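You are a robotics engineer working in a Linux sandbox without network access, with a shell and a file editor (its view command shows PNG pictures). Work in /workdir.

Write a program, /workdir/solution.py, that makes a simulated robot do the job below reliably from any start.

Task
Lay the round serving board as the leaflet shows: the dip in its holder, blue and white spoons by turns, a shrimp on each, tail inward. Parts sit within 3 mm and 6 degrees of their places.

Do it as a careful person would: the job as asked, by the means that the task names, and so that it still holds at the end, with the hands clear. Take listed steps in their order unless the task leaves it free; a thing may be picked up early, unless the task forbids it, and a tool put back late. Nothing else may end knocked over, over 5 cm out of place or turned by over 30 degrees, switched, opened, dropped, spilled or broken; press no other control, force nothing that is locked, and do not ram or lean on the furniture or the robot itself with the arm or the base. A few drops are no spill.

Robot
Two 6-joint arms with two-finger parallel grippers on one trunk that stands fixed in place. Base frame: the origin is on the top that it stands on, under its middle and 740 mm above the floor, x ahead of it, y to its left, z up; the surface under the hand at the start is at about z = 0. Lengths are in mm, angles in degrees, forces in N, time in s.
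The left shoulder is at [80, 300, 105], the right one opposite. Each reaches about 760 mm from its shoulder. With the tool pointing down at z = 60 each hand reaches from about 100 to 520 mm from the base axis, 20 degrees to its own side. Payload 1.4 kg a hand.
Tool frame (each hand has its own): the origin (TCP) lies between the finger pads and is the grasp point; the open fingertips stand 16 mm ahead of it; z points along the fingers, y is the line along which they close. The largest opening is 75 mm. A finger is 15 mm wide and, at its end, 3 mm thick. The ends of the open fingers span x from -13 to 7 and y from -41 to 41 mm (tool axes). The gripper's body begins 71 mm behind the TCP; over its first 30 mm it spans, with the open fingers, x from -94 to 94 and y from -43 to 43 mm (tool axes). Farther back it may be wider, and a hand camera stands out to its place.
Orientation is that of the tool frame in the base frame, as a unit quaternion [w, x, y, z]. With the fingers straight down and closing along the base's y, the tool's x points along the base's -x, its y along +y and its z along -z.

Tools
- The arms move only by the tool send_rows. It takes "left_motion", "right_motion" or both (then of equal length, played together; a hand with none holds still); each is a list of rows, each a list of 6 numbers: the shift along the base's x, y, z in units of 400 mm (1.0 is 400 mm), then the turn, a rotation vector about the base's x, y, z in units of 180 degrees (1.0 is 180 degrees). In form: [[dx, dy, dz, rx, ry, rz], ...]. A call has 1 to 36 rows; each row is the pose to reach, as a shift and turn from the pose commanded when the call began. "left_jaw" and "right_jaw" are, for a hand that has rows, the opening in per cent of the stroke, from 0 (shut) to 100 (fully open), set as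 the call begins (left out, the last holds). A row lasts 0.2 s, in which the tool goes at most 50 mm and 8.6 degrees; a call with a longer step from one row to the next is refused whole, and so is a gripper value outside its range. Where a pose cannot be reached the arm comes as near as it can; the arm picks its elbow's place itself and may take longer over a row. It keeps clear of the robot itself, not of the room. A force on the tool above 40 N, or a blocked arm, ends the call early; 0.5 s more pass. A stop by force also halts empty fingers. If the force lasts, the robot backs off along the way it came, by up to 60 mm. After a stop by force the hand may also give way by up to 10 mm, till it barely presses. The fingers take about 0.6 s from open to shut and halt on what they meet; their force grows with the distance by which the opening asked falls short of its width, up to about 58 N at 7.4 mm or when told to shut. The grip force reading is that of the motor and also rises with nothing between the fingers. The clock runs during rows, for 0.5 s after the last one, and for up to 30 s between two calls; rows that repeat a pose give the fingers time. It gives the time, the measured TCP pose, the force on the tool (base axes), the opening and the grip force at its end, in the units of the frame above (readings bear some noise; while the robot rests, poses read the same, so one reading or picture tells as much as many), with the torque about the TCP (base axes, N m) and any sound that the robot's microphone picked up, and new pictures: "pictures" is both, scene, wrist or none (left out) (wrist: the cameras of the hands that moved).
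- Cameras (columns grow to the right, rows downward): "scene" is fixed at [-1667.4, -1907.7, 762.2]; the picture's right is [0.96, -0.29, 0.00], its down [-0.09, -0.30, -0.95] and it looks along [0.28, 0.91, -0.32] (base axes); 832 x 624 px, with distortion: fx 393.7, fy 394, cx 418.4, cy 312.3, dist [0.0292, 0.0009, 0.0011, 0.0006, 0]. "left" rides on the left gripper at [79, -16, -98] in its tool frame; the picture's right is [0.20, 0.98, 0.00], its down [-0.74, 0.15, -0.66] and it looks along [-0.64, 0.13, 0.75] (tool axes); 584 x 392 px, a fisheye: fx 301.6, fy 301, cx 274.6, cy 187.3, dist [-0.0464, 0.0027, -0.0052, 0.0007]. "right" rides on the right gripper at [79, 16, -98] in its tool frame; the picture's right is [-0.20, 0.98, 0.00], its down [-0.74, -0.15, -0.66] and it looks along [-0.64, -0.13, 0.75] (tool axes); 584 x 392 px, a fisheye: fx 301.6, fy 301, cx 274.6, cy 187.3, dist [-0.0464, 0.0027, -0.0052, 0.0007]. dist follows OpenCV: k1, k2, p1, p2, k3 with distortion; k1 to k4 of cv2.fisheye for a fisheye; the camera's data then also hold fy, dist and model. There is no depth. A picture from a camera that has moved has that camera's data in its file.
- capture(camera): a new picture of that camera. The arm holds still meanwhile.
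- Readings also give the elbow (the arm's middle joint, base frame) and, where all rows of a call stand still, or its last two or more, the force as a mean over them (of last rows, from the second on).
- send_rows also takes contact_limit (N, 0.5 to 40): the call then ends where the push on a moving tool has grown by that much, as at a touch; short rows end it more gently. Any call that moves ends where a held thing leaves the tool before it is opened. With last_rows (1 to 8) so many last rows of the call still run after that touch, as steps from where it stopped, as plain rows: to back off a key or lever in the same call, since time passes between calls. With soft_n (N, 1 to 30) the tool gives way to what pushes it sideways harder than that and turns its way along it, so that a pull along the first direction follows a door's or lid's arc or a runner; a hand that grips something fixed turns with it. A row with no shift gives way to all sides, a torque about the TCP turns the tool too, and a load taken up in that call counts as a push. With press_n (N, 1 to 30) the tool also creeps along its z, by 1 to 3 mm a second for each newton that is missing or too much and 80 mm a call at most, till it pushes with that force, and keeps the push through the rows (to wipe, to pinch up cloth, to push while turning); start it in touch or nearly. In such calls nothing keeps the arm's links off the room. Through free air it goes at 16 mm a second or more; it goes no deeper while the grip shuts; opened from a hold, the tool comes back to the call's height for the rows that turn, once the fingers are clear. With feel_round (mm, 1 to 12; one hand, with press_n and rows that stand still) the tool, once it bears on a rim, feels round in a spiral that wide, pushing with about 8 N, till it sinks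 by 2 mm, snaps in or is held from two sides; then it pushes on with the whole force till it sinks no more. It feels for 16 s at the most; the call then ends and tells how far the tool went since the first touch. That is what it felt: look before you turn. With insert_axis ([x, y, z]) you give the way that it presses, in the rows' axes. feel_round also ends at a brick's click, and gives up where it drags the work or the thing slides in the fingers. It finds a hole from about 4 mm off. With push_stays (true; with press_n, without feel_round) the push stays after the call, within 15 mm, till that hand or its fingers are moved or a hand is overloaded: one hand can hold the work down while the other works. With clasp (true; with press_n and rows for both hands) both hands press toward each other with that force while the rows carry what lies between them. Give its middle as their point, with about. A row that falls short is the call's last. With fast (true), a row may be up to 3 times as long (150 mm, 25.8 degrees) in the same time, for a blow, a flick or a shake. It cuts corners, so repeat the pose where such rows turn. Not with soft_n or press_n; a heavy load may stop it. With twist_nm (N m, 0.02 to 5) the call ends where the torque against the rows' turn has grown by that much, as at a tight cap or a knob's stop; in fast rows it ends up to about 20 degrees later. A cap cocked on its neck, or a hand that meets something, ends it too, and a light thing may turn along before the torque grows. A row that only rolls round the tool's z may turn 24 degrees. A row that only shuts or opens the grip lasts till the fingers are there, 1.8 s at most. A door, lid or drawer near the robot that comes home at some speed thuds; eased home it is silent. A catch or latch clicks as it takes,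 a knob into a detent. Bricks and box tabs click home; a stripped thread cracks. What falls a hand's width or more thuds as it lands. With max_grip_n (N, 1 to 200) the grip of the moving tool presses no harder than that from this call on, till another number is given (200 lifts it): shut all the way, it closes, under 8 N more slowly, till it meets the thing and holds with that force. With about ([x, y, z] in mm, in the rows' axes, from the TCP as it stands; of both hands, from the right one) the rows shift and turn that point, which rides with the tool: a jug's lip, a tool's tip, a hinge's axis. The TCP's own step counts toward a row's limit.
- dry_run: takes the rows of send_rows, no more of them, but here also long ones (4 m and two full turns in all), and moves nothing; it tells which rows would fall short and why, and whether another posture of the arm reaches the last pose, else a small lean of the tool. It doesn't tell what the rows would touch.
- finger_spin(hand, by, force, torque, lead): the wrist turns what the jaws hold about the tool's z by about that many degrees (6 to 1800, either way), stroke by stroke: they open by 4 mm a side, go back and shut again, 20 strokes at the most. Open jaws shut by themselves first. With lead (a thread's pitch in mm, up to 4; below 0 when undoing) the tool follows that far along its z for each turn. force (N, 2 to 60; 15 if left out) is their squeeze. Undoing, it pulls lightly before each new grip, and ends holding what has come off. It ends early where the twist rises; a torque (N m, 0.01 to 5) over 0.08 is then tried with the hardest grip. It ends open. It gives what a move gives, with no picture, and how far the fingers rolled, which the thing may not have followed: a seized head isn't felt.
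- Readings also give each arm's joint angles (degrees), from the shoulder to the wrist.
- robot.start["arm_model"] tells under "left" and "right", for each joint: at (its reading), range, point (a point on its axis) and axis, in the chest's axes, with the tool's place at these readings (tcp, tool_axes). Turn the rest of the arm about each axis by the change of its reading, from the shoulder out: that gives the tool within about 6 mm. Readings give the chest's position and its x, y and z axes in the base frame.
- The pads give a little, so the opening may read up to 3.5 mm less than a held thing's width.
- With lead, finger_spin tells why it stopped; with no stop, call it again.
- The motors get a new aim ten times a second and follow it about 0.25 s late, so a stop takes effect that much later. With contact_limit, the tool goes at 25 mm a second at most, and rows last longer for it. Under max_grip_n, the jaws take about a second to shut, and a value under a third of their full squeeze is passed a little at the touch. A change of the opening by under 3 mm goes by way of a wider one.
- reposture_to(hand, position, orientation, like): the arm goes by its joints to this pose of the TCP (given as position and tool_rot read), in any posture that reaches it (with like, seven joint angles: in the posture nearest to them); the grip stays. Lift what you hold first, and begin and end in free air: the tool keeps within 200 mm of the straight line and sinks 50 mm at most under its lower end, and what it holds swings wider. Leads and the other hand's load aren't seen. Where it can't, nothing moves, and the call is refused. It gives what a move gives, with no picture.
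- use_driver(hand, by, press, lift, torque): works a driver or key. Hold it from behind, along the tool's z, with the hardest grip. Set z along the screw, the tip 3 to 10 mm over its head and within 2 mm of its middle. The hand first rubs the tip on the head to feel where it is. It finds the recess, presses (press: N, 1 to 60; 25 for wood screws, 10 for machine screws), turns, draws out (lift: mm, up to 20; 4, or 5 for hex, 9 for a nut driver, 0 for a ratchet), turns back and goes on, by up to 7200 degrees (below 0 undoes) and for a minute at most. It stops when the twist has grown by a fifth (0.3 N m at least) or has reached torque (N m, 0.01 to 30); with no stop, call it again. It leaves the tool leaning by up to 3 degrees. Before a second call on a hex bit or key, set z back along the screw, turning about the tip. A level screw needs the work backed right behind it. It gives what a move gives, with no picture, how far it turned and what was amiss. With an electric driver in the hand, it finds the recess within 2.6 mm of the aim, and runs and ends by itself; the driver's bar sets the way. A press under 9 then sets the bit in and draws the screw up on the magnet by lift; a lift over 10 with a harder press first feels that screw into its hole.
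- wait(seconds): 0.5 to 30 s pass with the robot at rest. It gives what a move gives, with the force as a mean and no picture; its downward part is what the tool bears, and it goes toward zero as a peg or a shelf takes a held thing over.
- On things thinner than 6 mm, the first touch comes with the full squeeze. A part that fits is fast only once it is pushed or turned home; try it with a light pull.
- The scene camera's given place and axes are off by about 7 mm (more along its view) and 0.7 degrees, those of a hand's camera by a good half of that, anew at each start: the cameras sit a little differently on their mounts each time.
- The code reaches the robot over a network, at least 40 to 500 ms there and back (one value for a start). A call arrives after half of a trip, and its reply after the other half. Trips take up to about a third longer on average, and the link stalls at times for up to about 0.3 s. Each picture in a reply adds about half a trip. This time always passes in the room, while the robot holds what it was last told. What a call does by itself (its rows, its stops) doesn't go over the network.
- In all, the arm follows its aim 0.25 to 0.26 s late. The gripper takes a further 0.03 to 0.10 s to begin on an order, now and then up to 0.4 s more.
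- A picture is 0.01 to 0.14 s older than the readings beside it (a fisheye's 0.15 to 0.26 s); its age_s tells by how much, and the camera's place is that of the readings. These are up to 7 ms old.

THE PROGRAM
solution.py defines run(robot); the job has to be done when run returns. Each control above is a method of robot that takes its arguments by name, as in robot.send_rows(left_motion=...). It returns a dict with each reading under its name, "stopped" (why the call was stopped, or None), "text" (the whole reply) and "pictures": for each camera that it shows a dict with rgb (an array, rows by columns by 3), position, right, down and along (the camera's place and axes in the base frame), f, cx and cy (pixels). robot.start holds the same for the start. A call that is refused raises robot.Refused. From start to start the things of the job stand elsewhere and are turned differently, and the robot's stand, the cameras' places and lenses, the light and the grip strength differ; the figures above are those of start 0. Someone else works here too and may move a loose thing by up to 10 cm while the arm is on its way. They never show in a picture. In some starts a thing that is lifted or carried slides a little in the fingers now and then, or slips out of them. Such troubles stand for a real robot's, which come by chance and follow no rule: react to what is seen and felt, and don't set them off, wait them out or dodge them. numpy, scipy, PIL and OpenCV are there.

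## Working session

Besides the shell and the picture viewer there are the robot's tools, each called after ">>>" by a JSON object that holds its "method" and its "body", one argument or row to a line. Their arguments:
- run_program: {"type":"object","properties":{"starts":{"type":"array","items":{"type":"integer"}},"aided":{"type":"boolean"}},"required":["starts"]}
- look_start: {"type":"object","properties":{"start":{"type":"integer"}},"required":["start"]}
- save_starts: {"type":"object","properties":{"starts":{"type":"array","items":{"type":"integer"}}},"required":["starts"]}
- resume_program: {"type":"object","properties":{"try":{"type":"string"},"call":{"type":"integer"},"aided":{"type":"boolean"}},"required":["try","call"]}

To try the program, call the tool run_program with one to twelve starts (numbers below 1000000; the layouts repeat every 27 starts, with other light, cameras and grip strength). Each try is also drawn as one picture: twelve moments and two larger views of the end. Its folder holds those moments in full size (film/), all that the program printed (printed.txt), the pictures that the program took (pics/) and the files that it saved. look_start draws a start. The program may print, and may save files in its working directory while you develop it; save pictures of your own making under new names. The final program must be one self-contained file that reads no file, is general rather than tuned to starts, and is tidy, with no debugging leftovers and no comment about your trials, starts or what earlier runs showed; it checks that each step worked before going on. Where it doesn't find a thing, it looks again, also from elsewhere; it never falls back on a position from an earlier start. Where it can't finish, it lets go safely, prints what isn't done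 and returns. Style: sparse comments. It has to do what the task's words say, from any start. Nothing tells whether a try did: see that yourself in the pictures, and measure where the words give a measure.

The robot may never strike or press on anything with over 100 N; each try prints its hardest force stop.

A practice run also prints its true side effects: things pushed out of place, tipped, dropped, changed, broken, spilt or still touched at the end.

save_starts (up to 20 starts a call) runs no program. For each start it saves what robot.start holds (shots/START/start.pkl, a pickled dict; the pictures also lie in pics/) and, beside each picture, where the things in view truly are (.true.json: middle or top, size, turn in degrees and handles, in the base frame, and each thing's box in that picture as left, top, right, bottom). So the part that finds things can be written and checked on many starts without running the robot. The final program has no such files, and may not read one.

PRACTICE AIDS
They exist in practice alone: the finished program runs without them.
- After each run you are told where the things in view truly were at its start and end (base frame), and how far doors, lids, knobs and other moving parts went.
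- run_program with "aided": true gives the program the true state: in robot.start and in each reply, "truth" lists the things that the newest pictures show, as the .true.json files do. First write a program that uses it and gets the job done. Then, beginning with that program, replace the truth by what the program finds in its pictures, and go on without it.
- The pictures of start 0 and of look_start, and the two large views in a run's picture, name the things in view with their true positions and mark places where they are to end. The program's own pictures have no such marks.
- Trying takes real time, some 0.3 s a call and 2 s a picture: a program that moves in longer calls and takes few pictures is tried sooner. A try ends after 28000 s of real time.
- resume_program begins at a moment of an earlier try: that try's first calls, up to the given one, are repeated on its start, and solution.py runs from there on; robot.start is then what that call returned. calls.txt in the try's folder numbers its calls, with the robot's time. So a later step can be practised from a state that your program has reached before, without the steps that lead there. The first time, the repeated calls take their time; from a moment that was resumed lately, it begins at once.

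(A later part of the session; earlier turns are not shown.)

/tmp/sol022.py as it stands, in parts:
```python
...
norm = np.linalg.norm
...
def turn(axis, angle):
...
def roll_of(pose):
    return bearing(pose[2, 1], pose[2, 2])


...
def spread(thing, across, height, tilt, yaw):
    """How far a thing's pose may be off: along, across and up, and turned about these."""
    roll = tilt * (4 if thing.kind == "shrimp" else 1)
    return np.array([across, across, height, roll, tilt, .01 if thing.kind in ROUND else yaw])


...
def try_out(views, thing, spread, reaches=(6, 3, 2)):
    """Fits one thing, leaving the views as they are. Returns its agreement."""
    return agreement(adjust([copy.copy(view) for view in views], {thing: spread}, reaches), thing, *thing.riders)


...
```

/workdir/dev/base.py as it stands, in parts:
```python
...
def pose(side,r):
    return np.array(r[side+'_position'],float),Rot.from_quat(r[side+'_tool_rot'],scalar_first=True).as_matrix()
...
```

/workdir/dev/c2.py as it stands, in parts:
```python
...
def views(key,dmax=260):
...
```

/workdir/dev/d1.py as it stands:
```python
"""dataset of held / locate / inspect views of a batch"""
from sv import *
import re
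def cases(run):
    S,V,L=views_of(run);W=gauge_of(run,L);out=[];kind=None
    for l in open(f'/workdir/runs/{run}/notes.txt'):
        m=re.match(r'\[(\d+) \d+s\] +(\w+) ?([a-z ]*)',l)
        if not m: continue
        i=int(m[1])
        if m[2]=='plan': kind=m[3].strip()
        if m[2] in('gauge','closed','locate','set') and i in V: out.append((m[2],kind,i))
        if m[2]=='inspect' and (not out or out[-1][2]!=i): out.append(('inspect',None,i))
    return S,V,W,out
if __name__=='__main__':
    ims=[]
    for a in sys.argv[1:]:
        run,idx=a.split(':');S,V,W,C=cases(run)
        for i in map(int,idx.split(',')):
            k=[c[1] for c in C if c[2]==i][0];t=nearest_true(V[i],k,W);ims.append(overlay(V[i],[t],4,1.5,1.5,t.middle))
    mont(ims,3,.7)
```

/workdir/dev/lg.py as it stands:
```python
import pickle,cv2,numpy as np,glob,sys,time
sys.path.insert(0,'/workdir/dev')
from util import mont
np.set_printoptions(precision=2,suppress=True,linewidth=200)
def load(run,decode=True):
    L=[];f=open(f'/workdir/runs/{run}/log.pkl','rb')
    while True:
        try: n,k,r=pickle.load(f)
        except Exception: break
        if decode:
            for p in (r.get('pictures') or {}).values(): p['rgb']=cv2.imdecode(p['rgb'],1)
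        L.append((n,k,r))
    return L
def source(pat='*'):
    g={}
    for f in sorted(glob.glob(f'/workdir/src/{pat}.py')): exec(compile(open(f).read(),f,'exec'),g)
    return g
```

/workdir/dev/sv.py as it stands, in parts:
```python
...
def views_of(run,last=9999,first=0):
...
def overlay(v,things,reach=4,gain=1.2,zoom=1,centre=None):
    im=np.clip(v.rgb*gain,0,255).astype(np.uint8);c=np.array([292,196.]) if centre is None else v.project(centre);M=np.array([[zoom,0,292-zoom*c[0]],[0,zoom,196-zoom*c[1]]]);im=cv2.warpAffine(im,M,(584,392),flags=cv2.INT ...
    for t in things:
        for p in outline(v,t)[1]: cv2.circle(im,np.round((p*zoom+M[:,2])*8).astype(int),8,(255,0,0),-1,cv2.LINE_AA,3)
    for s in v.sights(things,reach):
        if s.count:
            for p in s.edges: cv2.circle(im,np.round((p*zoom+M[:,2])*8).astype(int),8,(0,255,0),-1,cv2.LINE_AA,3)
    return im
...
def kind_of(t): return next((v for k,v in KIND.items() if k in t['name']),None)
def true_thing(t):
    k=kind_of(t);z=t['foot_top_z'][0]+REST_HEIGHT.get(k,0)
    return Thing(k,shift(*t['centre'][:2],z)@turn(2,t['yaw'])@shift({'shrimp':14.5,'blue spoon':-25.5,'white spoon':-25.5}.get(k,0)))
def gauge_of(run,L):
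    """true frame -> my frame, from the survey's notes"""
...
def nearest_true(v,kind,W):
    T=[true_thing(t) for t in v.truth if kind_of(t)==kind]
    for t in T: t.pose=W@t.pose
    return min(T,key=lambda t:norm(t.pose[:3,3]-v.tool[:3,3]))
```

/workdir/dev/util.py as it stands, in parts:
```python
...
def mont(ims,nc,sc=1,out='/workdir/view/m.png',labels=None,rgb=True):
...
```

>>> {"method": "run_program", "body": {
  "starts": [2,6,10,1],
  "aided": true
}}

```text
start 2: the program ran to its end; ended at 514 s after 249 calls; force stops 0; side effects: tb spoon is still touched; picture: runs/026_start2/film.png
truly, at the start (base frame, mm): round serving board middle [317.0, -366.0, 12.0], turned -87.0 degrees; baked kataifi shrimp middle [173.0, -667.0, 18.0], turned -99.0 degrees; white tasting spoon middle [168.0, 64.0, 17.0], turned -147.0 degrees; baked kataifi shrimp middle [146.0, -767.0, 18.0], turned 16.0 degrees; blue tasting spoon middle [273.0, -110.0, 17.0], turned 99.0 degrees; baked kataifi shrimp middle [287.0, -746.0, 18.0], turned 179.0 degrees; white tasting spoon middle [298.0, 32.0, 17.0], turned -63.0 degrees; baked kataifi shrimp middle [239.0, -816.0, 18.0], turned -174.0 degrees; blue tasting spoon middle [371.0, -116.0, 17.0], turned 97.0 degrees; baked kataifi shrimp middle [429.0, -565.0, 14.0], turned -123.0 degrees; white tasting spoon middle [479.0, 31.0, 17.0], turned -81.0 degrees; baked kataifi shrimp middle [479.0, -721.0, 14.0], turned -62.0 degrees; copper dip holder middle [458.0, -102.0, 14.0], turned -161.0 degrees; pepper dip cup middle [65.0, -508.0, 21.0], turned 12.0 degrees; brass crank middle [367.0, 338.0, 17.0], turned -78.0 degrees; domed brass lid middle [240.0, 350.0, 12.0], turned -90.0 degrees
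truly, at the end (base frame, mm): round serving board middle [317.0, -366.0, 12.0], turned -87.0 degrees; blue tasting spoon middle [338.0, -194.0, 17.0], turned 137.0 degrees; baked kataifi shrimp middle [248.0, -563.0, 13.0], turned -56.0 degrees; white tasting spoon middle [169.0, 63.0, 17.0], turned -146.0 degrees; baked kataifi shrimp middle [152.0, -722.0, 17.0], turned 36.0 degrees; blue tasting spoon middle [365.0, -202.0, 25.0], turned 23.0 degrees; baked kataifi shrimp middle [274.0, -725.0, 18.0], turned 178.0 degrees; white tasting spoon middle [289.0, 42.0, 17.0], turned -63.0 degrees; baked kataifi shrimp middle [20.0, -618.0, 13.0], turned -42.0 degrees; blue tasting spoon middle [246.0, -379.0, 40.0], turned 31.0 degrees; baked kataifi shrimp middle [330.0, -556.0, 14.0], turned 137.0 degrees; white tasting spoon middle [59.0, 638.0, 180.0], turned 90.0 degrees; baked kataifi shrimp middle [479.0, -721.0, 14.0], turned -62.0 degrees; copper dip holder middle [458.0, -102.0, 14.0], turned -161.0 degrees; pepper dip cup middle [327.0, -265.0, 44.0], turned 64.0 degrees; leaflet middle [591.0, -379.0, 133.0], turned -95.0 degrees
held 20 ([243.0, -566.0, 15.0], -55.0, 21)
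69   -> ([248.0, -563.0, 13.0], -56.0, 72)
matmul: Input operand 0 does not have enough dimensions (has 0, gufunc core with signature (n?,k),(k,m?)->(n?,m?) requires 1)
matmul: Input operand 0 does not have enough dimensions (has 0, gufunc core with signature (n?,k),(k,m?)->(n?,m?) requires 1)
held None ([330.0, -556.0, 69.0], 137.0, 1)
the right arm is too short
matmul: Input operand 0 does not have enough dimensions (has 0, gufunc core with signature (n?,k),(k,m?)->(n?,m?) requires 1)
  r = _umath_linalg.det(a, signature=signature)
SVD did not converge
held blue spoon ([338.0, -208.0, 93.0], 109.0, 1) 136.18156581561166
149   -> ([345.0, -189.0, 16.0], 120.0, 27)
held blue spoon ([345.0, -189.0, 16.0], 120.0, 27) 145.96322628861415
168   -> ([365.0, -202.0, 25.0], 23.0, 23)
held blue spoon ([246.0, -379.0, 94.0], 31.0, 0) 99.80894709358493
193   -> ([246.0, -379.0, 40.0], 31.0, 0)
SVD did not converge
SVD did not converge
SVD did not converge
held dip ([327.0, -266.0, 100.0], 64.0, 0) 99.98237539945292
249   -> ([327.0, -265.0, 44.0], 64.0, 0)
real 694 s, cpu 72 s, 132 pics

start 6: the program ran to its end; ended at 603 s after 254 calls; force stops 0; side effects: tb spoon is still touched; picture: runs/026_start6/film.png
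truly, at the start (base frame, mm): round serving board middle [327.0, -269.0, 12.0], turned -100.0 degrees; blue tasting spoon middle [65.0, -137.0, 17.0], turned -141.0 degrees; baked kataifi shrimp middle [144.0, -519.0, 18.0], turned -87.0 degrees; white tasting spoon middle [149.0, -4.0, 17.0], turned 144.0 degrees; baked kataifi shrimp middle [142.0, -615.0, 18.0], turned -96.0 degrees; blue tasting spoon middle [294.0, -14.0, 17.0], turned -102.0 degrees; baked kataifi shrimp middle [204.0, -522.0, 18.0], turned -98.0 degrees; white tasting spoon middle [216.0, 144.0, 17.0], turned -79.0 degrees; baked kataifi shrimp middle [198.0, -618.0, 18.0], turned -89.0 degrees; blue tasting spoon middle [391.0, -22.0, 17.0], turned 94.0 degrees; baked kataifi shrimp middle [262.0, -594.0, 18.0], turned 104.0 degrees; white tasting spoon middle [358.0, 133.0, 17.0], turned 107.0 degrees; baked kataifi shrimp middle [372.0, -757.0, 14.0], turned 17.0 degrees; copper dip holder middle [463.0, -47.0, 14.0], turned -89.0 degrees; pepper dip cup middle [428.0, -549.0, 21.0], turned -12.0 degrees; brass crank middle [367.0, 438.0, 17.0], turned -78.0 degrees
truly, at the end (base frame, mm): round serving board middle [327.0, -269.0, 12.0], turned -100.0 degrees; blue tasting spoon middle [334.0, -185.0, 35.0], turned -117.0 degrees; baked kataifi shrimp middle [144.0, -525.0, 18.0], turned -88.0 degrees; white tasting spoon middle [410.0, -332.0, 40.0], turned -114.0 degrees; baked kataifi shrimp middle [151.0, -630.0, 18.0], turned -97.0 degrees; blue tasting spoon middle [234.0, 73.0, 17.0], turned -136.0 degrees; baked kataifi shrimp middle [333.0, -487.0, 14.0], turned -31.0 degrees; white tasting spoon middle [214.0, 141.0, 17.0], turned -100.0 degrees; baked kataifi shrimp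 middle [199.0, -617.0, 18.0], turned -91.0 degrees; blue tasting spoon middle [312.0, -73.0, 17.0], turned 109.0 degrees; baked kataifi shrimp middle [239.0, -564.0, 18.0], turned 103.0 degrees; white tasting spoon middle [42.0, 584.0, 189.0], turned -94.0 degrees; baked kataifi shrimp middle [10.0, -662.0, 13.0], turned 107.0 degrees; copper dip holder middle [463.0, -47.0, 14.0], turned -89.0 degrees; pepper dip cup middle [245.0, -34.0, 21.0], turned 83.0 degrees; brass barrel middle [300.0, 560.0, 50.0], turned -90.0 degrees
matmul: Input operand 0 does not have enough dimensions (has 0, gufunc core with signature (n?,k),(k,m?)->(n?,m?) requires 1)
held 35 ([341.0, -472.0, 18.0], -31.0, 35)
78   -> ([333.0, -487.0, 14.0], -31.0, 36)
stopped in row 8 (right hand): the held thing left the tool; the commanded pose is now the measured one
matmul: Input operand 0 does not have enough dimensions (has 0, gufunc core with signature (n?,k),(k,m?)->(n?,m?) requires 1)
matmul: Input operand 0 does not have enough dimensions (has 0, gufunc core with signature (n?,k),(k,m?)->(n?,m?) requires 1)
matmul: Input operand 0 does not have enough dimensions (has 0, gufunc core with signature (n?,k),(k,m?)->(n?,m?) requires 1)
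  r = _umath_linalg.det(a, signature=signature)
SVD did not converge
held blue spoon ([312.0, -94.0, 100.0], 96.0, 1) 115.97923705127741
158   -> ([310.0, -83.0, 14.0], 96.0, 21)
held blue spoon ([310.0, -83.0, 14.0], 96.0, 21) 128.09053063585932
184   -> ([304.0, -172.0, 37.0], -95.0, 24)
the white spoon is not where it was
SVD did not converge
held white spoon ([410.0, -332.0, 94.0], -113.0, 1) 105.58083372165052
226   -> ([410.0, -332.0, 40.0], -114.0, 0)
held dip ([271.0, -159.0, 93.0], -84.0, 1) 128.9436069357561
254   -> ([245.0, -34.0, 21.0], 83.0, 180)
real 847 s, cpu 108 s, 133 pics

start 10: the program ran to its end; ended at 654 s after 264 calls; force stops 0; side effects: none; picture: runs/026_start10/film.png
truly, at the start (base frame, mm): round serving board middle [292.0, 20.0, 12.0], turned 60.0 degrees; blue tasting spoon middle [202.0, 303.0, 17.0], turned 82.0 degrees; baked kataifi shrimp middle [211.0, -239.0, 18.0], turned -86.0 degrees; white tasting spoon middle [181.0, 539.0, 17.0], turned 164.0 degrees; baked kataifi shrimp middle [212.0, -335.0, 18.0], turned -95.0 degrees; blue tasting spoon middle [281.0, 305.0, 17.0], turned 94.0 degrees; baked kataifi shrimp middle [285.0, -230.0, 18.0], turned -124.0 degrees; white tasting spoon middle [302.0, 451.0, 17.0], turned 83.0 degrees; baked kataifi shrimp middle [268.0, -336.0, 18.0], turned -88.0 degrees; blue tasting spoon middle [361.0, 302.0, 17.0], turned 93.0 degrees; baked kataifi shrimp middle [428.0, -304.0, 14.0], turned 87.0 degrees; white tasting spoon middle [423.0, 478.0, 17.0], turned -6.0 degrees; baked kataifi shrimp middle [411.0, -431.0, 14.0], turned -15.0 degrees; copper dip holder middle [493.0, 347.0, 14.0], turned -66.0 degrees; pepper dip cup middle [531.0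, -249.0, 21.0], turned 74.0 degrees; aluminium oven tray middle [270.0, -288.0, 6.0], turned -91.0 degrees
truly, at the end (base frame, mm): round serving board middle [292.0, 20.0, 12.0], turned 60.0 degrees; blue tasting spoon middle [322.0, 96.0, 40.0], turned -72.0 degrees; baked kataifi shrimp middle [360.0, -501.0, 14.0], turned -34.0 degrees; white tasting spoon middle [184.0, 9.0, 30.0], turned -131.0 degrees; baked kataifi shrimp middle [416.0, -183.0, 14.0], turned 20.0 degrees; blue tasting spoon middle [300.0, 194.0, 17.0], turned 37.0 degrees; baked kataifi shrimp middle [290.0, -465.0, 14.0], turned 142.0 degrees; white tasting spoon middle [204.0, -9.0, 37.0], turned 28.0 degrees; baked kataifi shrimp middle [337.0, -267.0, 18.0], turned -90.0 degrees; baked kataifi shrimp middle [426.0, -304.0, 14.0], turned 86.0 degrees; white tasting spoon middle [410.0, 478.0, 17.0], turned 0.0 degrees; baked kataifi shrimp middle [77.0, -623.0, 15.0], turned 90.0 degrees; copper dip holder middle [493.0, 347.0, 14.0], turned -66.0 degrees; pepper dip cup middle [215.0, -48.0, 44.0], turned -12.0 degrees; aluminium oven tray middle [270.0, -288.0, 6.0], turned -91.0 degrees; domed brass lid middle [240.0, 750.0, 12.0], turned -90.0 degrees
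the shrimp is not where it was
held 35 ([290.0, -465.0, 14.0], 142.0, 35)
70   -> ([290.0, -465.0, 14.0], 142.0, 36)
held 50 ([411.0, -169.0, 15.0], 20.0, 53)
92   -> ([416.0, -183.0, 14.0], 20.0, 0)
held None ([360.0, -500.0, 75.0], -35.0, 1)
the right arm is too short
matmul: Input operand 0 does not have enough dimensions (has 0, gufunc core with signature (n?,k),(k,m?)->(n?,m?) requires 1)
matmul: Input operand 0 does not have enough dimensions (has 0, gufunc core with signature (n?,k),(k,m?)->(n?,m?) requires 1)
held blue spoon ([321.0, 96.0, 96.0], -72.0, 1) 102.31130611267312
154   -> ([322.0, 96.0, 40.0], -72.0, 0)
held blue spoon ([322.0, 96.0, 40.0], -72.0, 0) 140.28610088124051
173   -> ([379.0, 98.0, 40.0], -114.0, 0)
held blue spoon ([289.0, 189.0, 94.0], 61.0, 1) 146.3548846258647
192   -> ([300.0, 194.0, 17.0], 37.0, 0)
held white spoon ([188.0, 17.0, 100.0], -124.0, 1) 92.06151293582293
213   -> ([186.0, 8.0, 31.0], -128.0, 24)
held white spoon ([186.0, 8.0, 31.0], -128.0, 24) 125.79361890432007
232   -> ([184.0, 8.0, 30.0], -127.0, 26)
stopped in row 8 (left hand): the held thing left the tool; the commanded pose is now the measured one
held dip ([216.0, -49.0, 96.0], -12.0, 2) 102.65854695321588
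264   -> ([215.0, -48.0, 44.0], -12.0, 0)
real 894 s, cpu 69 s, 137 pics

start 1: the program ran to its end; ended at 566 s after 273 calls; force stops 0; side effects: none; picture: runs/026_start1/film.png
truly, at the start (base frame, mm): round serving board middle [262.0, -100.0, 12.0], turned -6.0 degrees; blue tasting spoon middle [117.0, 174.0, 17.0], turned 92.0 degrees; baked kataifi shrimp middle [226.0, -346.0, 18.0], turned -85.0 degrees; white tasting spoon middle [226.0, 345.0, 17.0], turned -85.0 degrees; baked kataifi shrimp middle [114.0, -429.0, 14.0], turned -100.0 degrees; blue tasting spoon middle [248.0, 120.0, 17.0], turned 146.0 degrees; baked kataifi shrimp middle [286.0, -346.0, 18.0], turned -96.0 degrees; white tasting spoon middle [301.0, 356.0, 17.0], turned 92.0 degrees; baked kataifi shrimp middle [331.0, -557.0, 14.0], turned 32.0 degrees; blue tasting spoon middle [363.0, 172.0, 17.0], turned 92.0 degrees; baked kataifi shrimp middle [422.0, -424.0, 15.0], turned -158.0 degrees; white tasting spoon middle [488.0, 325.0, 17.0], turned 70.0 degrees; baked kataifi shrimp middle [318.0, -459.0, 18.0], turned 41.0 degrees; copper dip holder middle [449.0, 196.0, 14.0], turned -83.0 degrees; pepper dip cup middle [456.0, -331.0, 21.0], turned -35.0 degrees; aluminium oven tray middle [285.0, -395.0, 6.0], turned -90.0 degrees
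truly, at the end (base frame, mm): round serving board middle [262.0, -100.0, 12.0], turned -6.0 degrees; blue tasting spoon middle [123.0, -95.0, 32.0], turned 23.0 degrees; baked kataifi shrimp middle [224.0, -347.0, 18.0], turned -86.0 degrees; white tasting spoon middle [217.0, 8.0, 40.0], turned -174.0 degrees; baked kataifi shrimp middle [120.0, -445.0, 14.0], turned -101.0 degrees; blue tasting spoon middle [163.0, -22.0, 40.0], turned 158.0 degrees; baked kataifi shrimp middle [222.0, -616.0, 14.0], turned -64.0 degrees; white tasting spoon middle [83.0, -70.0, 17.0], turned -148.0 degrees; baked kataifi shrimp middle [330.0, -557.0, 14.0], turned 31.0 degrees; blue tasting spoon middle [137.0, 58.0, 17.0], turned 115.0 degrees; baked kataifi shrimp middle [68.0, -613.0, 14.0], turned 93.0 degrees; white tasting spoon middle [306.0, -37.0, 34.0], turned -132.0 degrees; baked kataifi shrimp middle [289.0, -444.0, 18.0], turned 40.0 degrees; copper dip holder middle [449.0, 196.0, 14.0], turned -83.0 degrees; pepper dip cup middle [169.0, -117.0, 44.0], turned -102.0 degrees; domed brass lid middle [240.0, 650.0, 12.0], turned -90.0 degrees
held 20 ([224.0, -615.0, 15.0], -64.0, 24)
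71   -> ([222.0, -616.0, 14.0], -64.0, 36)
matmul: Input operand 0 does not have enough dimensions (has 0, gufunc core with signature (n?,k),(k,m?)->(n?,m?) requires 1)
matmul: Input operand 0 does not have enough dimensions (has 0, gufunc core with signature (n?,k),(k,m?)->(n?,m?) requires 1)
matmul: Input operand 0 does not have enough dimensions (has 0, gufunc core with signature (n?,k),(k,m?)->(n?,m?) requires 1)
matmul: Input operand 0 does not have enough dimensions (has 0, gufunc core with signature (n?,k),(k,m?)->(n?,m?) requires 1)
matmul: Input operand 0 does not have enough dimensions (has 0, gufunc core with signature (n?,k),(k,m?)->(n?,m?) requires 1)
held blue spoon ([162.0, -14.0, 95.0], 144.0, 1) 105.80040295617907
154   -> ([162.0, -14.0, 40.0], 145.0, 0)
held blue spoon ([162.0, -14.0, 40.0], 145.0, 0) 152.99715902960946
173   -> ([137.0, 58.0, 17.0], 115.0, 0)
held blue spoon ([139.0, -102.0, 97.0], 8.0, 1) 145.73418691684913
192   -> ([124.0, -94.0, 32.0], 21.0, 22)
held white spoon ([217.0, 8.0, 96.0], -174.0, 1) 114.15221418349357
213   -> ([217.0, 8.0, 40.0], -174.0, 0)
held white spoon ([315.0, -43.0, 91.0], -132.0, 1) 97.66015404269753
234   -> ([306.0, -37.0, 34.0], -132.0, 30)
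held white spoon ([90.0, -65.0, 97.0], -154.0, 0) 160.0545268683106
253   -> ([83.0, -70.0, 17.0], -148.0, 0)
held dip ([168.0, -117.0, 95.0], -101.0, 0) 100.01009328319023
273   -> ([169.0, -117.0, 44.0], -102.0, 0)
real 823 s, cpu 78 s, 145 pics
```

```bash
cd /workdir/dev; cat sv.py d3.py e5.py util.py
```

```text
"""scene of a logged run, with its saved calibration"""
from lg import *
G=source('[1-8]0*');globals().update(G);G['note']=lambda *a:0
class R: pass
def views_of(run,last=9999,first=0):
    L=load(run,False)[:last+1];r=R();r.start=L[0][2];r.Refused=Exception;S=Job(r);V={}
    for a,(c,m,g) in zip(S.arms,pickle.load(open(f'/workdir/runs/{run}/cal.pkl','rb'))): a.cal,a.mount,a.grey=c,m,g
    for i,(n,k,rep) in enumerate(L[1:],1):
        for a in S.arms:
            if a.side+'_motion' in k:
                P=links(a.aim)[3];rows=joints_for(np.array([nudge(P,np.array(x)*np.repeat([400,180],3)) for x in k[a.side+'_motion']]))
                a.read(rep,() if rep['stopped'] else rows);a.aim=a.q.copy() if rep['stopped'] else rows[-1]
        for a in S.arms:
            p=(rep.get('pictures') or {}).get(a.side)
            if p is not None and i>=first:
                v=View(a,{**p,'rgb':cv2.imdecode(p['rgb'],1)});v.mask(S.blocking(a));v.truth=rep.get('truth');v.i=i;V[i if i not in V else -i]=v
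    return S,V,L
def survey_end(run): return int(open(f'/workdir/runs/{run}/notes.txt').readline()[1:].split()[0])
def mosaic(views,area,h=0):
    tot=np.zeros(area.shape[:2]+(3,));W=np.zeros(area.shape[:2])
    for v in views:
        way=area+(0,0,h)-v.eye;near=(norm(way,axis=2)<560)&(-way[...,2]>.33*norm(way,axis=2));px=np.full(area.shape[:2]+(2,),-9.);px[near]=v.project(v.eye+way[near]);near&=sample(v.free,px)>.99
        w=near*(-way[...,2]*(300/norm(way,axis=2))**3/300)**2;tot+=w[...,None]*sample(v.rgb,px)/v.arm.grey*80;W+=w
    return np.clip(tot/(W[...,None]+1e-6),0,255).astype(np.uint8)
def overlay(v,things,reach=4,gain=1.2,zoom=1,centre=None):
    im=np.clip(v.rgb*gain,0,255).astype(np.uint8);c=np.array([292,196.]) if centre is None else v.project(centre);M=np.array([[zoom,0,292-zoom*c[0]],[0,zoom,196-zoom*c[1]]]);im=cv2.warpAffine(im,M,(584,392),flags=cv2.INTER_CUBIC)
    for t in things:
        for p in outline(v,t)[1]: cv2.circle(im,np.round((p*zoom+M[:,2])*8).astype(int),8,(255,0,0),-1,cv2.LINE_AA,3)
    for s in v.sights(things,reach):
        if s.count:
            for p in s.edges: cv2.circle(im,np.round((p*zoom+M[:,2])*8).astype(int),8,(0,255,0),-1,cv2.LINE_AA,3)
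    return im
KIND={'board':'board','blue tasting':'blue spoon','white tasting':'white spoon','shrimp':'shrimp','holder':'holder','dip cup':'dip'}
def kind_of(t): return next((v for k,v in KIND.items() if k in t['name']),None)
def true_thing(t):
    k=kind_of(t);z=t['foot_top_z'][0]+REST_HEIGHT.get(k,0)
    return Thing(k,shift(*t['centre'][:2],z)@turn(2,t['yaw'])@shift({'shrimp':14.5,'blue spoon':-25.5,'white spoon':-25.5}.get(k,0)))
def gauge_of(run,L):
    """true frame -> my frame, from the survey's notes"""
    import re
    T=[true_thing(t) for n,k,r in L[:survey_end(run)] for t in r['truth'] if kind_of(t)];A=[];B=[]
    for l in open(f'/workdir/runs/{run}/notes.txt'):
        m=re.match(r'\[\d+ \d+s\]    ([a-z ]+) \[([^\]]*)\]',l)
        if m:
            p=np.array(m[2].split(),float)[:2];c=[t.pose[:2,3] for t in T if t.kind==m[1]]
            if c: A.append(min(c,key=lambda x:norm(x-p)));B.append(p)
    M=cv2.estimateAffinePartial2D(np.array(A),np.array(B),ransacReprojThreshold=4)[0];c=np.mean(A,0)
    return shift(*(M@np.r_[c,1]))@turn(2,bearing(M[1,0],M[0,0]))@shift(*-c)
def nearest_true(v,kind,W):
    T=[true_thing(t) for t in v.truth if kind_of(t)==kind]
    for t in T: t.pose=W@t.pose
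    return min(T,key=lambda t:norm(t.pose[:3,3]-v.tool[:3,3]))
from d1 import *
def setup(V,W,i,n=4):
    views=[V[k] for k in sorted(V) if 0<k<=i][-n:];T={}
    for v in views:
        for t in v.truth:
            if kind_of(t): T[(t['name'],)+tuple(np.round(np.array(t['centre'])/1).astype(int))]=t
    T=[true_thing(t) for t in T.values()]
    for t in T: t.pose=W@t.pose;t.true=t.pose
    B=[t for t in T if t.kind=='board'][0]
    for t in T:
        if t.kind!='board' and apart(t.pose,B.pose)<135 and not any(r.kind==t.kind and apart(r.pose,t.pose)<5 for r in B.riders): B.riders.append(t)
    return views,B
if __name__=='__main__':
    run,i=sys.argv[1],int(sys.argv[2]);S,V,L=views_of(run,i,i-12);W=gauge_of(run,L)
    views,B=setup(V,W,i);adjust(views,{B:lying(B)},(8,4,2))
    s=adjust(views,{B:NEAR_BOARD}|{p:spread(p,1.5,.2,.2,4) for p in B.riders},(5,3,2))
    print([(round(x.share,2),round(x.quality,2)) for x in s if x.thing is B])
    mont([overlay(v,[B]+B.riders,3,1.3) for v in views],2,1)
"""roll of shrimps as single views show it"""
from sv import *
import re
def roll(p): return bearing(p[2,1],p[2,2])
for run in sys.argv[1:]:
    S,V,L=views_of(run,9999,300);W=gauge_of(run,L);kind=None;out=[]
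    for l in open(f'/workdir/runs/{run}/notes.txt'):
        i=int(l[1:].split()[0]);w=l.split()[2:]
        if w[0]=='plan':
            if out: print(run[4:],*out)
            kind=w[1];views=[];out=[];ng=0
        if kind!='shrimp' or i not in V: continue
        if w[0] in('locate','closed','gauge'):
            v=V[i];t=nearest_true(v,'shrimp',W);tt=min([x for x in v.truth if kind_of(x)=='shrimp'],key=lambda x:norm(x['centre']-v.tool[:3,3]))['tilt']
            if w[0]=='gauge':
                ng+=1
                if ng>2: continue
            if w[0]=='locate':
                views.append(v)
                if len(views)>3: continue
                if len(views)==1: home=t.pose;out.append('[%d]'%i)
                vs=views;t.pose=home;sl=SLACK
            else: vs=[v];t.pose=v.tool@held;sl=RIGID
            r=[]
            for rl in(.2,20):
                p=spread(t,5,1.5,.2,4);p[3]=rl;c=[copy.copy(x) for x in vs];u=copy.copy(t)
                sc=agreement([s for s in adjust(c,{u:p},(10,5,3,2),slack=sl) if s.view is c[-1]],u);r.append((sc,roll(u.pose)))
                if rl<1: held=inv(c[-1].tool)@u.pose
            out.append('%s %.2f>%.2f %+3.0f/%d'%(w[0][0],r[0][0],r[1][0],r[1][1],tt))
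import cv2,numpy as np
def mont(ims,nc,sc=1,out='/workdir/view/m.png',labels=None,rgb=True):
    o=[]
    for k,im in enumerate(ims):
        im=np.ascontiguousarray(im[:,:,::-1] if rgb else im)
        im=cv2.resize(im,None,fx=sc,fy=sc,interpolation=cv2.INTER_AREA if sc<1 else cv2.INTER_CUBIC)
        cv2.putText(im,str(labels[k] if labels else k),(3,13),0,0.45,(0,255,255));o.append(im)
    h=max(i.shape[0] for i in o);w=max(i.shape[1] for i in o)
    o=[cv2.copyMakeBorder(i,0,h-i.shape[0],0,w-i.shape[1],0) for i in o]
    while len(o)%nc: o.append(o[0]*0)
    cv2.imwrite(out,np.vstack([np.hstack(o[i:i+nc]) for i in range(0,len(o),nc)]))
```

```bash
cd /workdir/dev; cat > q1.py <<'E'
from sv import *
def table(views,t):
    start=t.pose;out=[];P=[]
    for h in(0,180):
        for r in range(-144,181,36):
            t.pose=start@turn(2,h)@turn(0,r);out.append(try_out(views,t,spread(t,8,2,1,8),(8,4,2)));P.append(t.pose)
    t.pose=P[np.argmax(out)];b=copy.copy(t);t.pose=start
    return (np.array(out)*100).astype(int).reshape(2,-1),b
if __name__=='__main__':
  ims=[]
  for run,i,n,xy in [('026_start2',69,3,(248,-563)),('026_start6',78,3,(333,-487)),('026_start10',70,3,(290,-465)),('026_start10',92,3,(416,-183)),('026_start1',71,3,(222,-616)),('022_start14',480,1,(337,-448)),('022_start14',501,1,(337,-448)),('022_start14',524,1,(73,-469)),('022_start14',554,4,(318,-352)),('022_start14',630,4,(318,-352)),('022_start14',743,4,(318,-352))]:
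    S,V,L=views_of(run,i+1,i-8);W=gauge_of(run,L);views=[V[k] for k in sorted(V)][-n:]
    x=min([x for v in views for x in v.truth if kind_of(x)=='shrimp'],key=lambda x:norm(np.array(x['centre'][:2])-xy));t=true_thing(x);t.pose=W@t.pose;t.pose[2,3]=13.5 if x['centre'][2]<25 else 41
    T,b=table(views,t);print(run,i,'true',x['tilt'],'best %.0f'%roll_of(b.pose),T[0],T[1].max())
    ims.append(overlay(views[-1],[b],2,1.4,2.5,b.middle))
  mont(ims,4,.75)
E
python q1.py
```

```text
026_start2 69 true 72 best -77 [88 86 95 82 74 61 60 64 65 78] 65
026_start6 78 true 36 best 37 [66 61 62 67 83 94 88 89 87 78] 64
026_start10 70 true 36 best -37 [86 86 86 95 84 62 63 64 67 75] 65
026_start10 92 true 0 best 0 [75 67 68 80 95 84 67 76 78 80] 66
026_start1 71 true 36 best -39 [88 88 87 96 83 63 61 62 64 75] 64
022_start14 480 true 108 best 108 [60 54 57 52 51 64 76 84 70 60] 63
022_start14 501 true 108 best 110 [63 62 60 57 54 63 67 88 74 64] 63
022_start14 524 true 106 best 107 [62 59 57 54 51 58 66 83 72 63] 61
022_start14 554 true 69 best 72 [57 49 44 48 48 57 69 60 61 57] 51
022_start14 630 true 56 best 44 [54 54 46 43 52 81 75 56 63 54] 46
022_start14 743 true 102 best -103 [68 87 69 80 68 57 56 54 52 57] 62
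```

View /workdir/view/m.png

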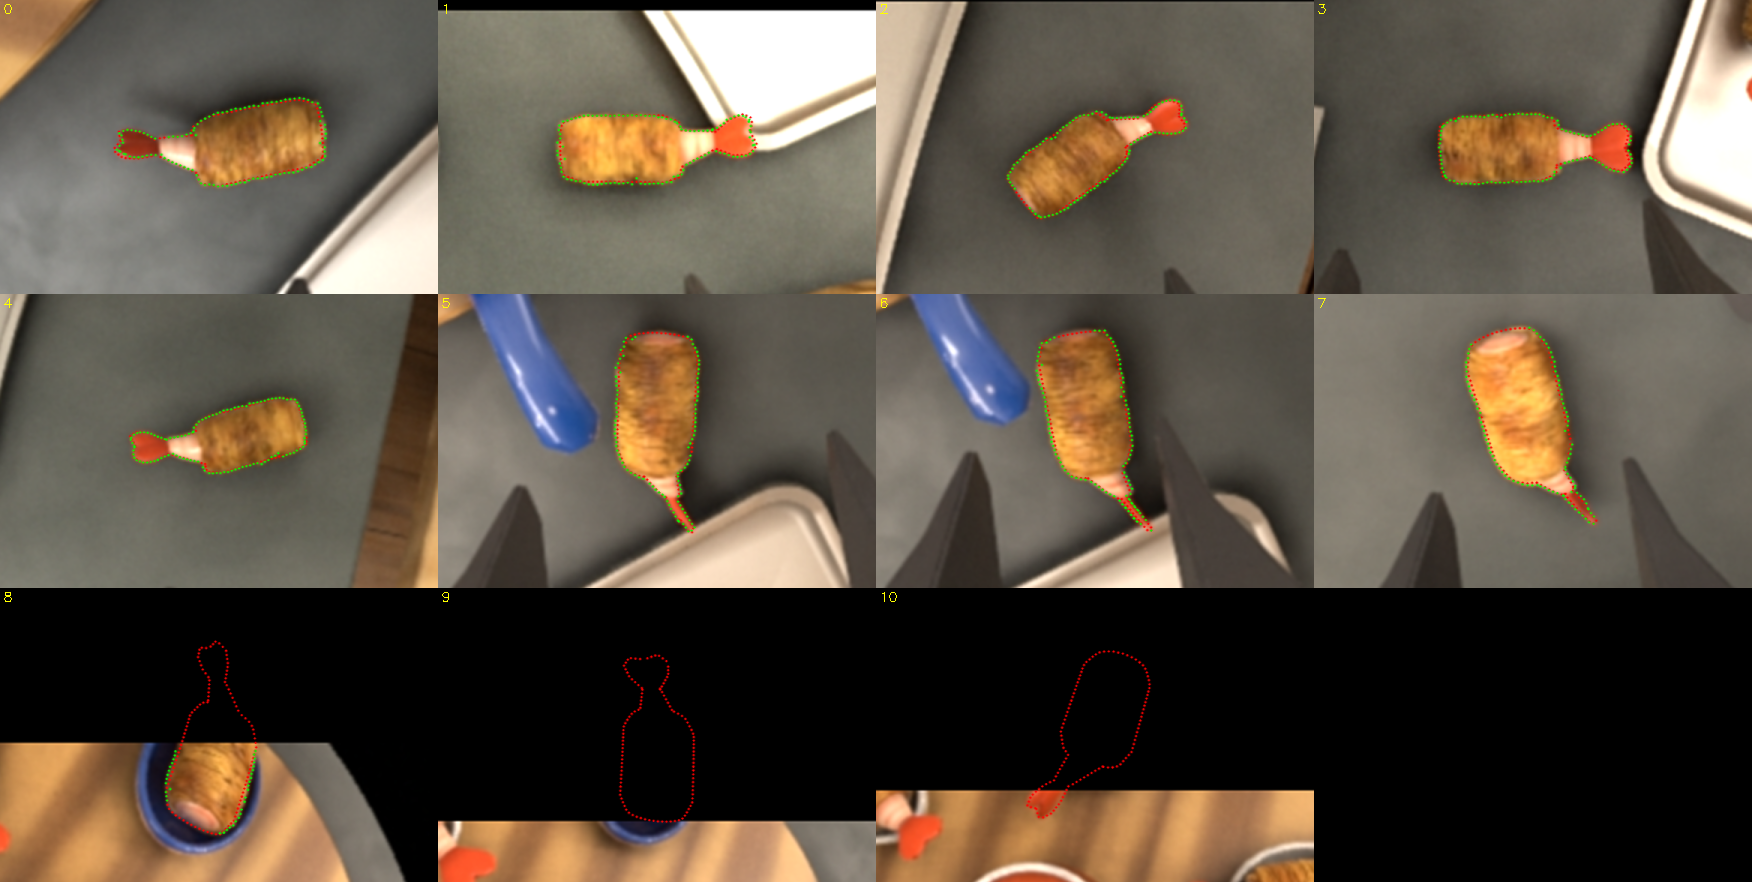

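```bash
cd /workdir/dev; cat > q2.py <<'E'
from q1 import *
for run in sys.argv[1:]:
    S,V,L=views_of(run,9999,250);W=gauge_of(run,L);kind=None;out=[];t0=time.time()
    for l in open(f'/workdir/runs/{run}/notes.txt'):
        i=int(l[1:].split()[0]);w=l.split()[2:]
        if w[0]=='plan': kind=w[1]
        if kind=='shrimp' and w[0]=='locate' and i in V:
            kind=None;v=V[i];t=nearest_true(v,'shrimp',W);T,b=table([v],t);u=T[0,4];T[0,4]=0
            out.append('%d/%d/%d(%.0f)'%(u,T[0].max(),T[1].max(),roll_of(b.pose)))
    print(run,*out,'%.1f s'%((time.time()-t0)/max(len(out),1)))
E
python q2.py 021_start16 021_start20 021_start23 021_start24 021_start25 021_start26 021_start4 022_start13 022_start19 022_start45 022_start61 022_start65
```

```text
021_start16 94/73/68(-1) 92/72/67(0) 90/72/78(-0) 87/70/63(-0) 83/64/59(0) 82/65/64(0) 0.4 s
021_start20 85/66/61(-0) 80/63/60(1) 88/77/67(-0) 78/70/56(1) 95/78/64(0) 82/66/63(0) 81/68/60(1) 93/74/66(-0) 87/85/63(-3) 0.3 s
021_start23 76/70/62(0) 88/72/66(-0) 85/74/62(-1) 88/70/63(1) 87/75/67(-1) 93/77/68(-1) 0.4 s
021_start24 92/78/64(0) 90/74/65(1) 86/71/58(-1) 87/74/68(-0) 90/83/76(0) 83/86/46(-144) 93/83/65(0) 84/73/62(-1) 0.4 s
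021_start25 89/72/65(0) 94/73/67(0) 82/66/68(0) 91/74/61(1) 86/74/66(-0) 80/61/56(0) 85/67/62(0) 0.3 s
021_start26 93/82/63(0) 89/70/61(1) 92/86/63(1) 92/72/66(0) 94/77/62(0) 94/75/67(-0) 85/78/61(-0) 82/65/56(-4) 80/63/58(-0) 68/71/52(-31) 66/89/64(-38) 67/78/54(-37) 80/59/54(-2) 64/74/58(144) 65/72/53(144) 70/74/54(145) 81/60/59(-0) 0.4 s
021_start4 71/65/62(1) 86/69/67(0) 86/76/62(-0) 92/74/67(0) 89/72/65(0) 84/79/64(-0) 0.5 s
022_start13 87/77/65(-1) 91/73/66(1) 91/81/67(0) 93/82/62(1) 86/69/61(1) 90/74/77(-1) 0.4 s
022_start19 90/73/65(0) 85/64/61(0) 91/77/66(1) 78/62/60(-0) 84/70/76(-0) 91/77/66(1) 0.5 s
022_start45 94/79/65(-0) 85/73/63(1) 94/82/63(0) 83/66/69(-0) 89/86/79(-0) 95/87/65(0) 0.5 s
022_start61 94/77/65(1) 90/75/65(0) 88/69/62(-0) 95/76/67(1) 93/74/68(0) 78/63/60(0) 92/86/64(5) 0.5 s
022_start65 90/82/66(0) 82/60/59(0) 90/71/67(-0) 90/74/67(-0) 89/73/68(0) 82/68/63(0) 0.4 s
```

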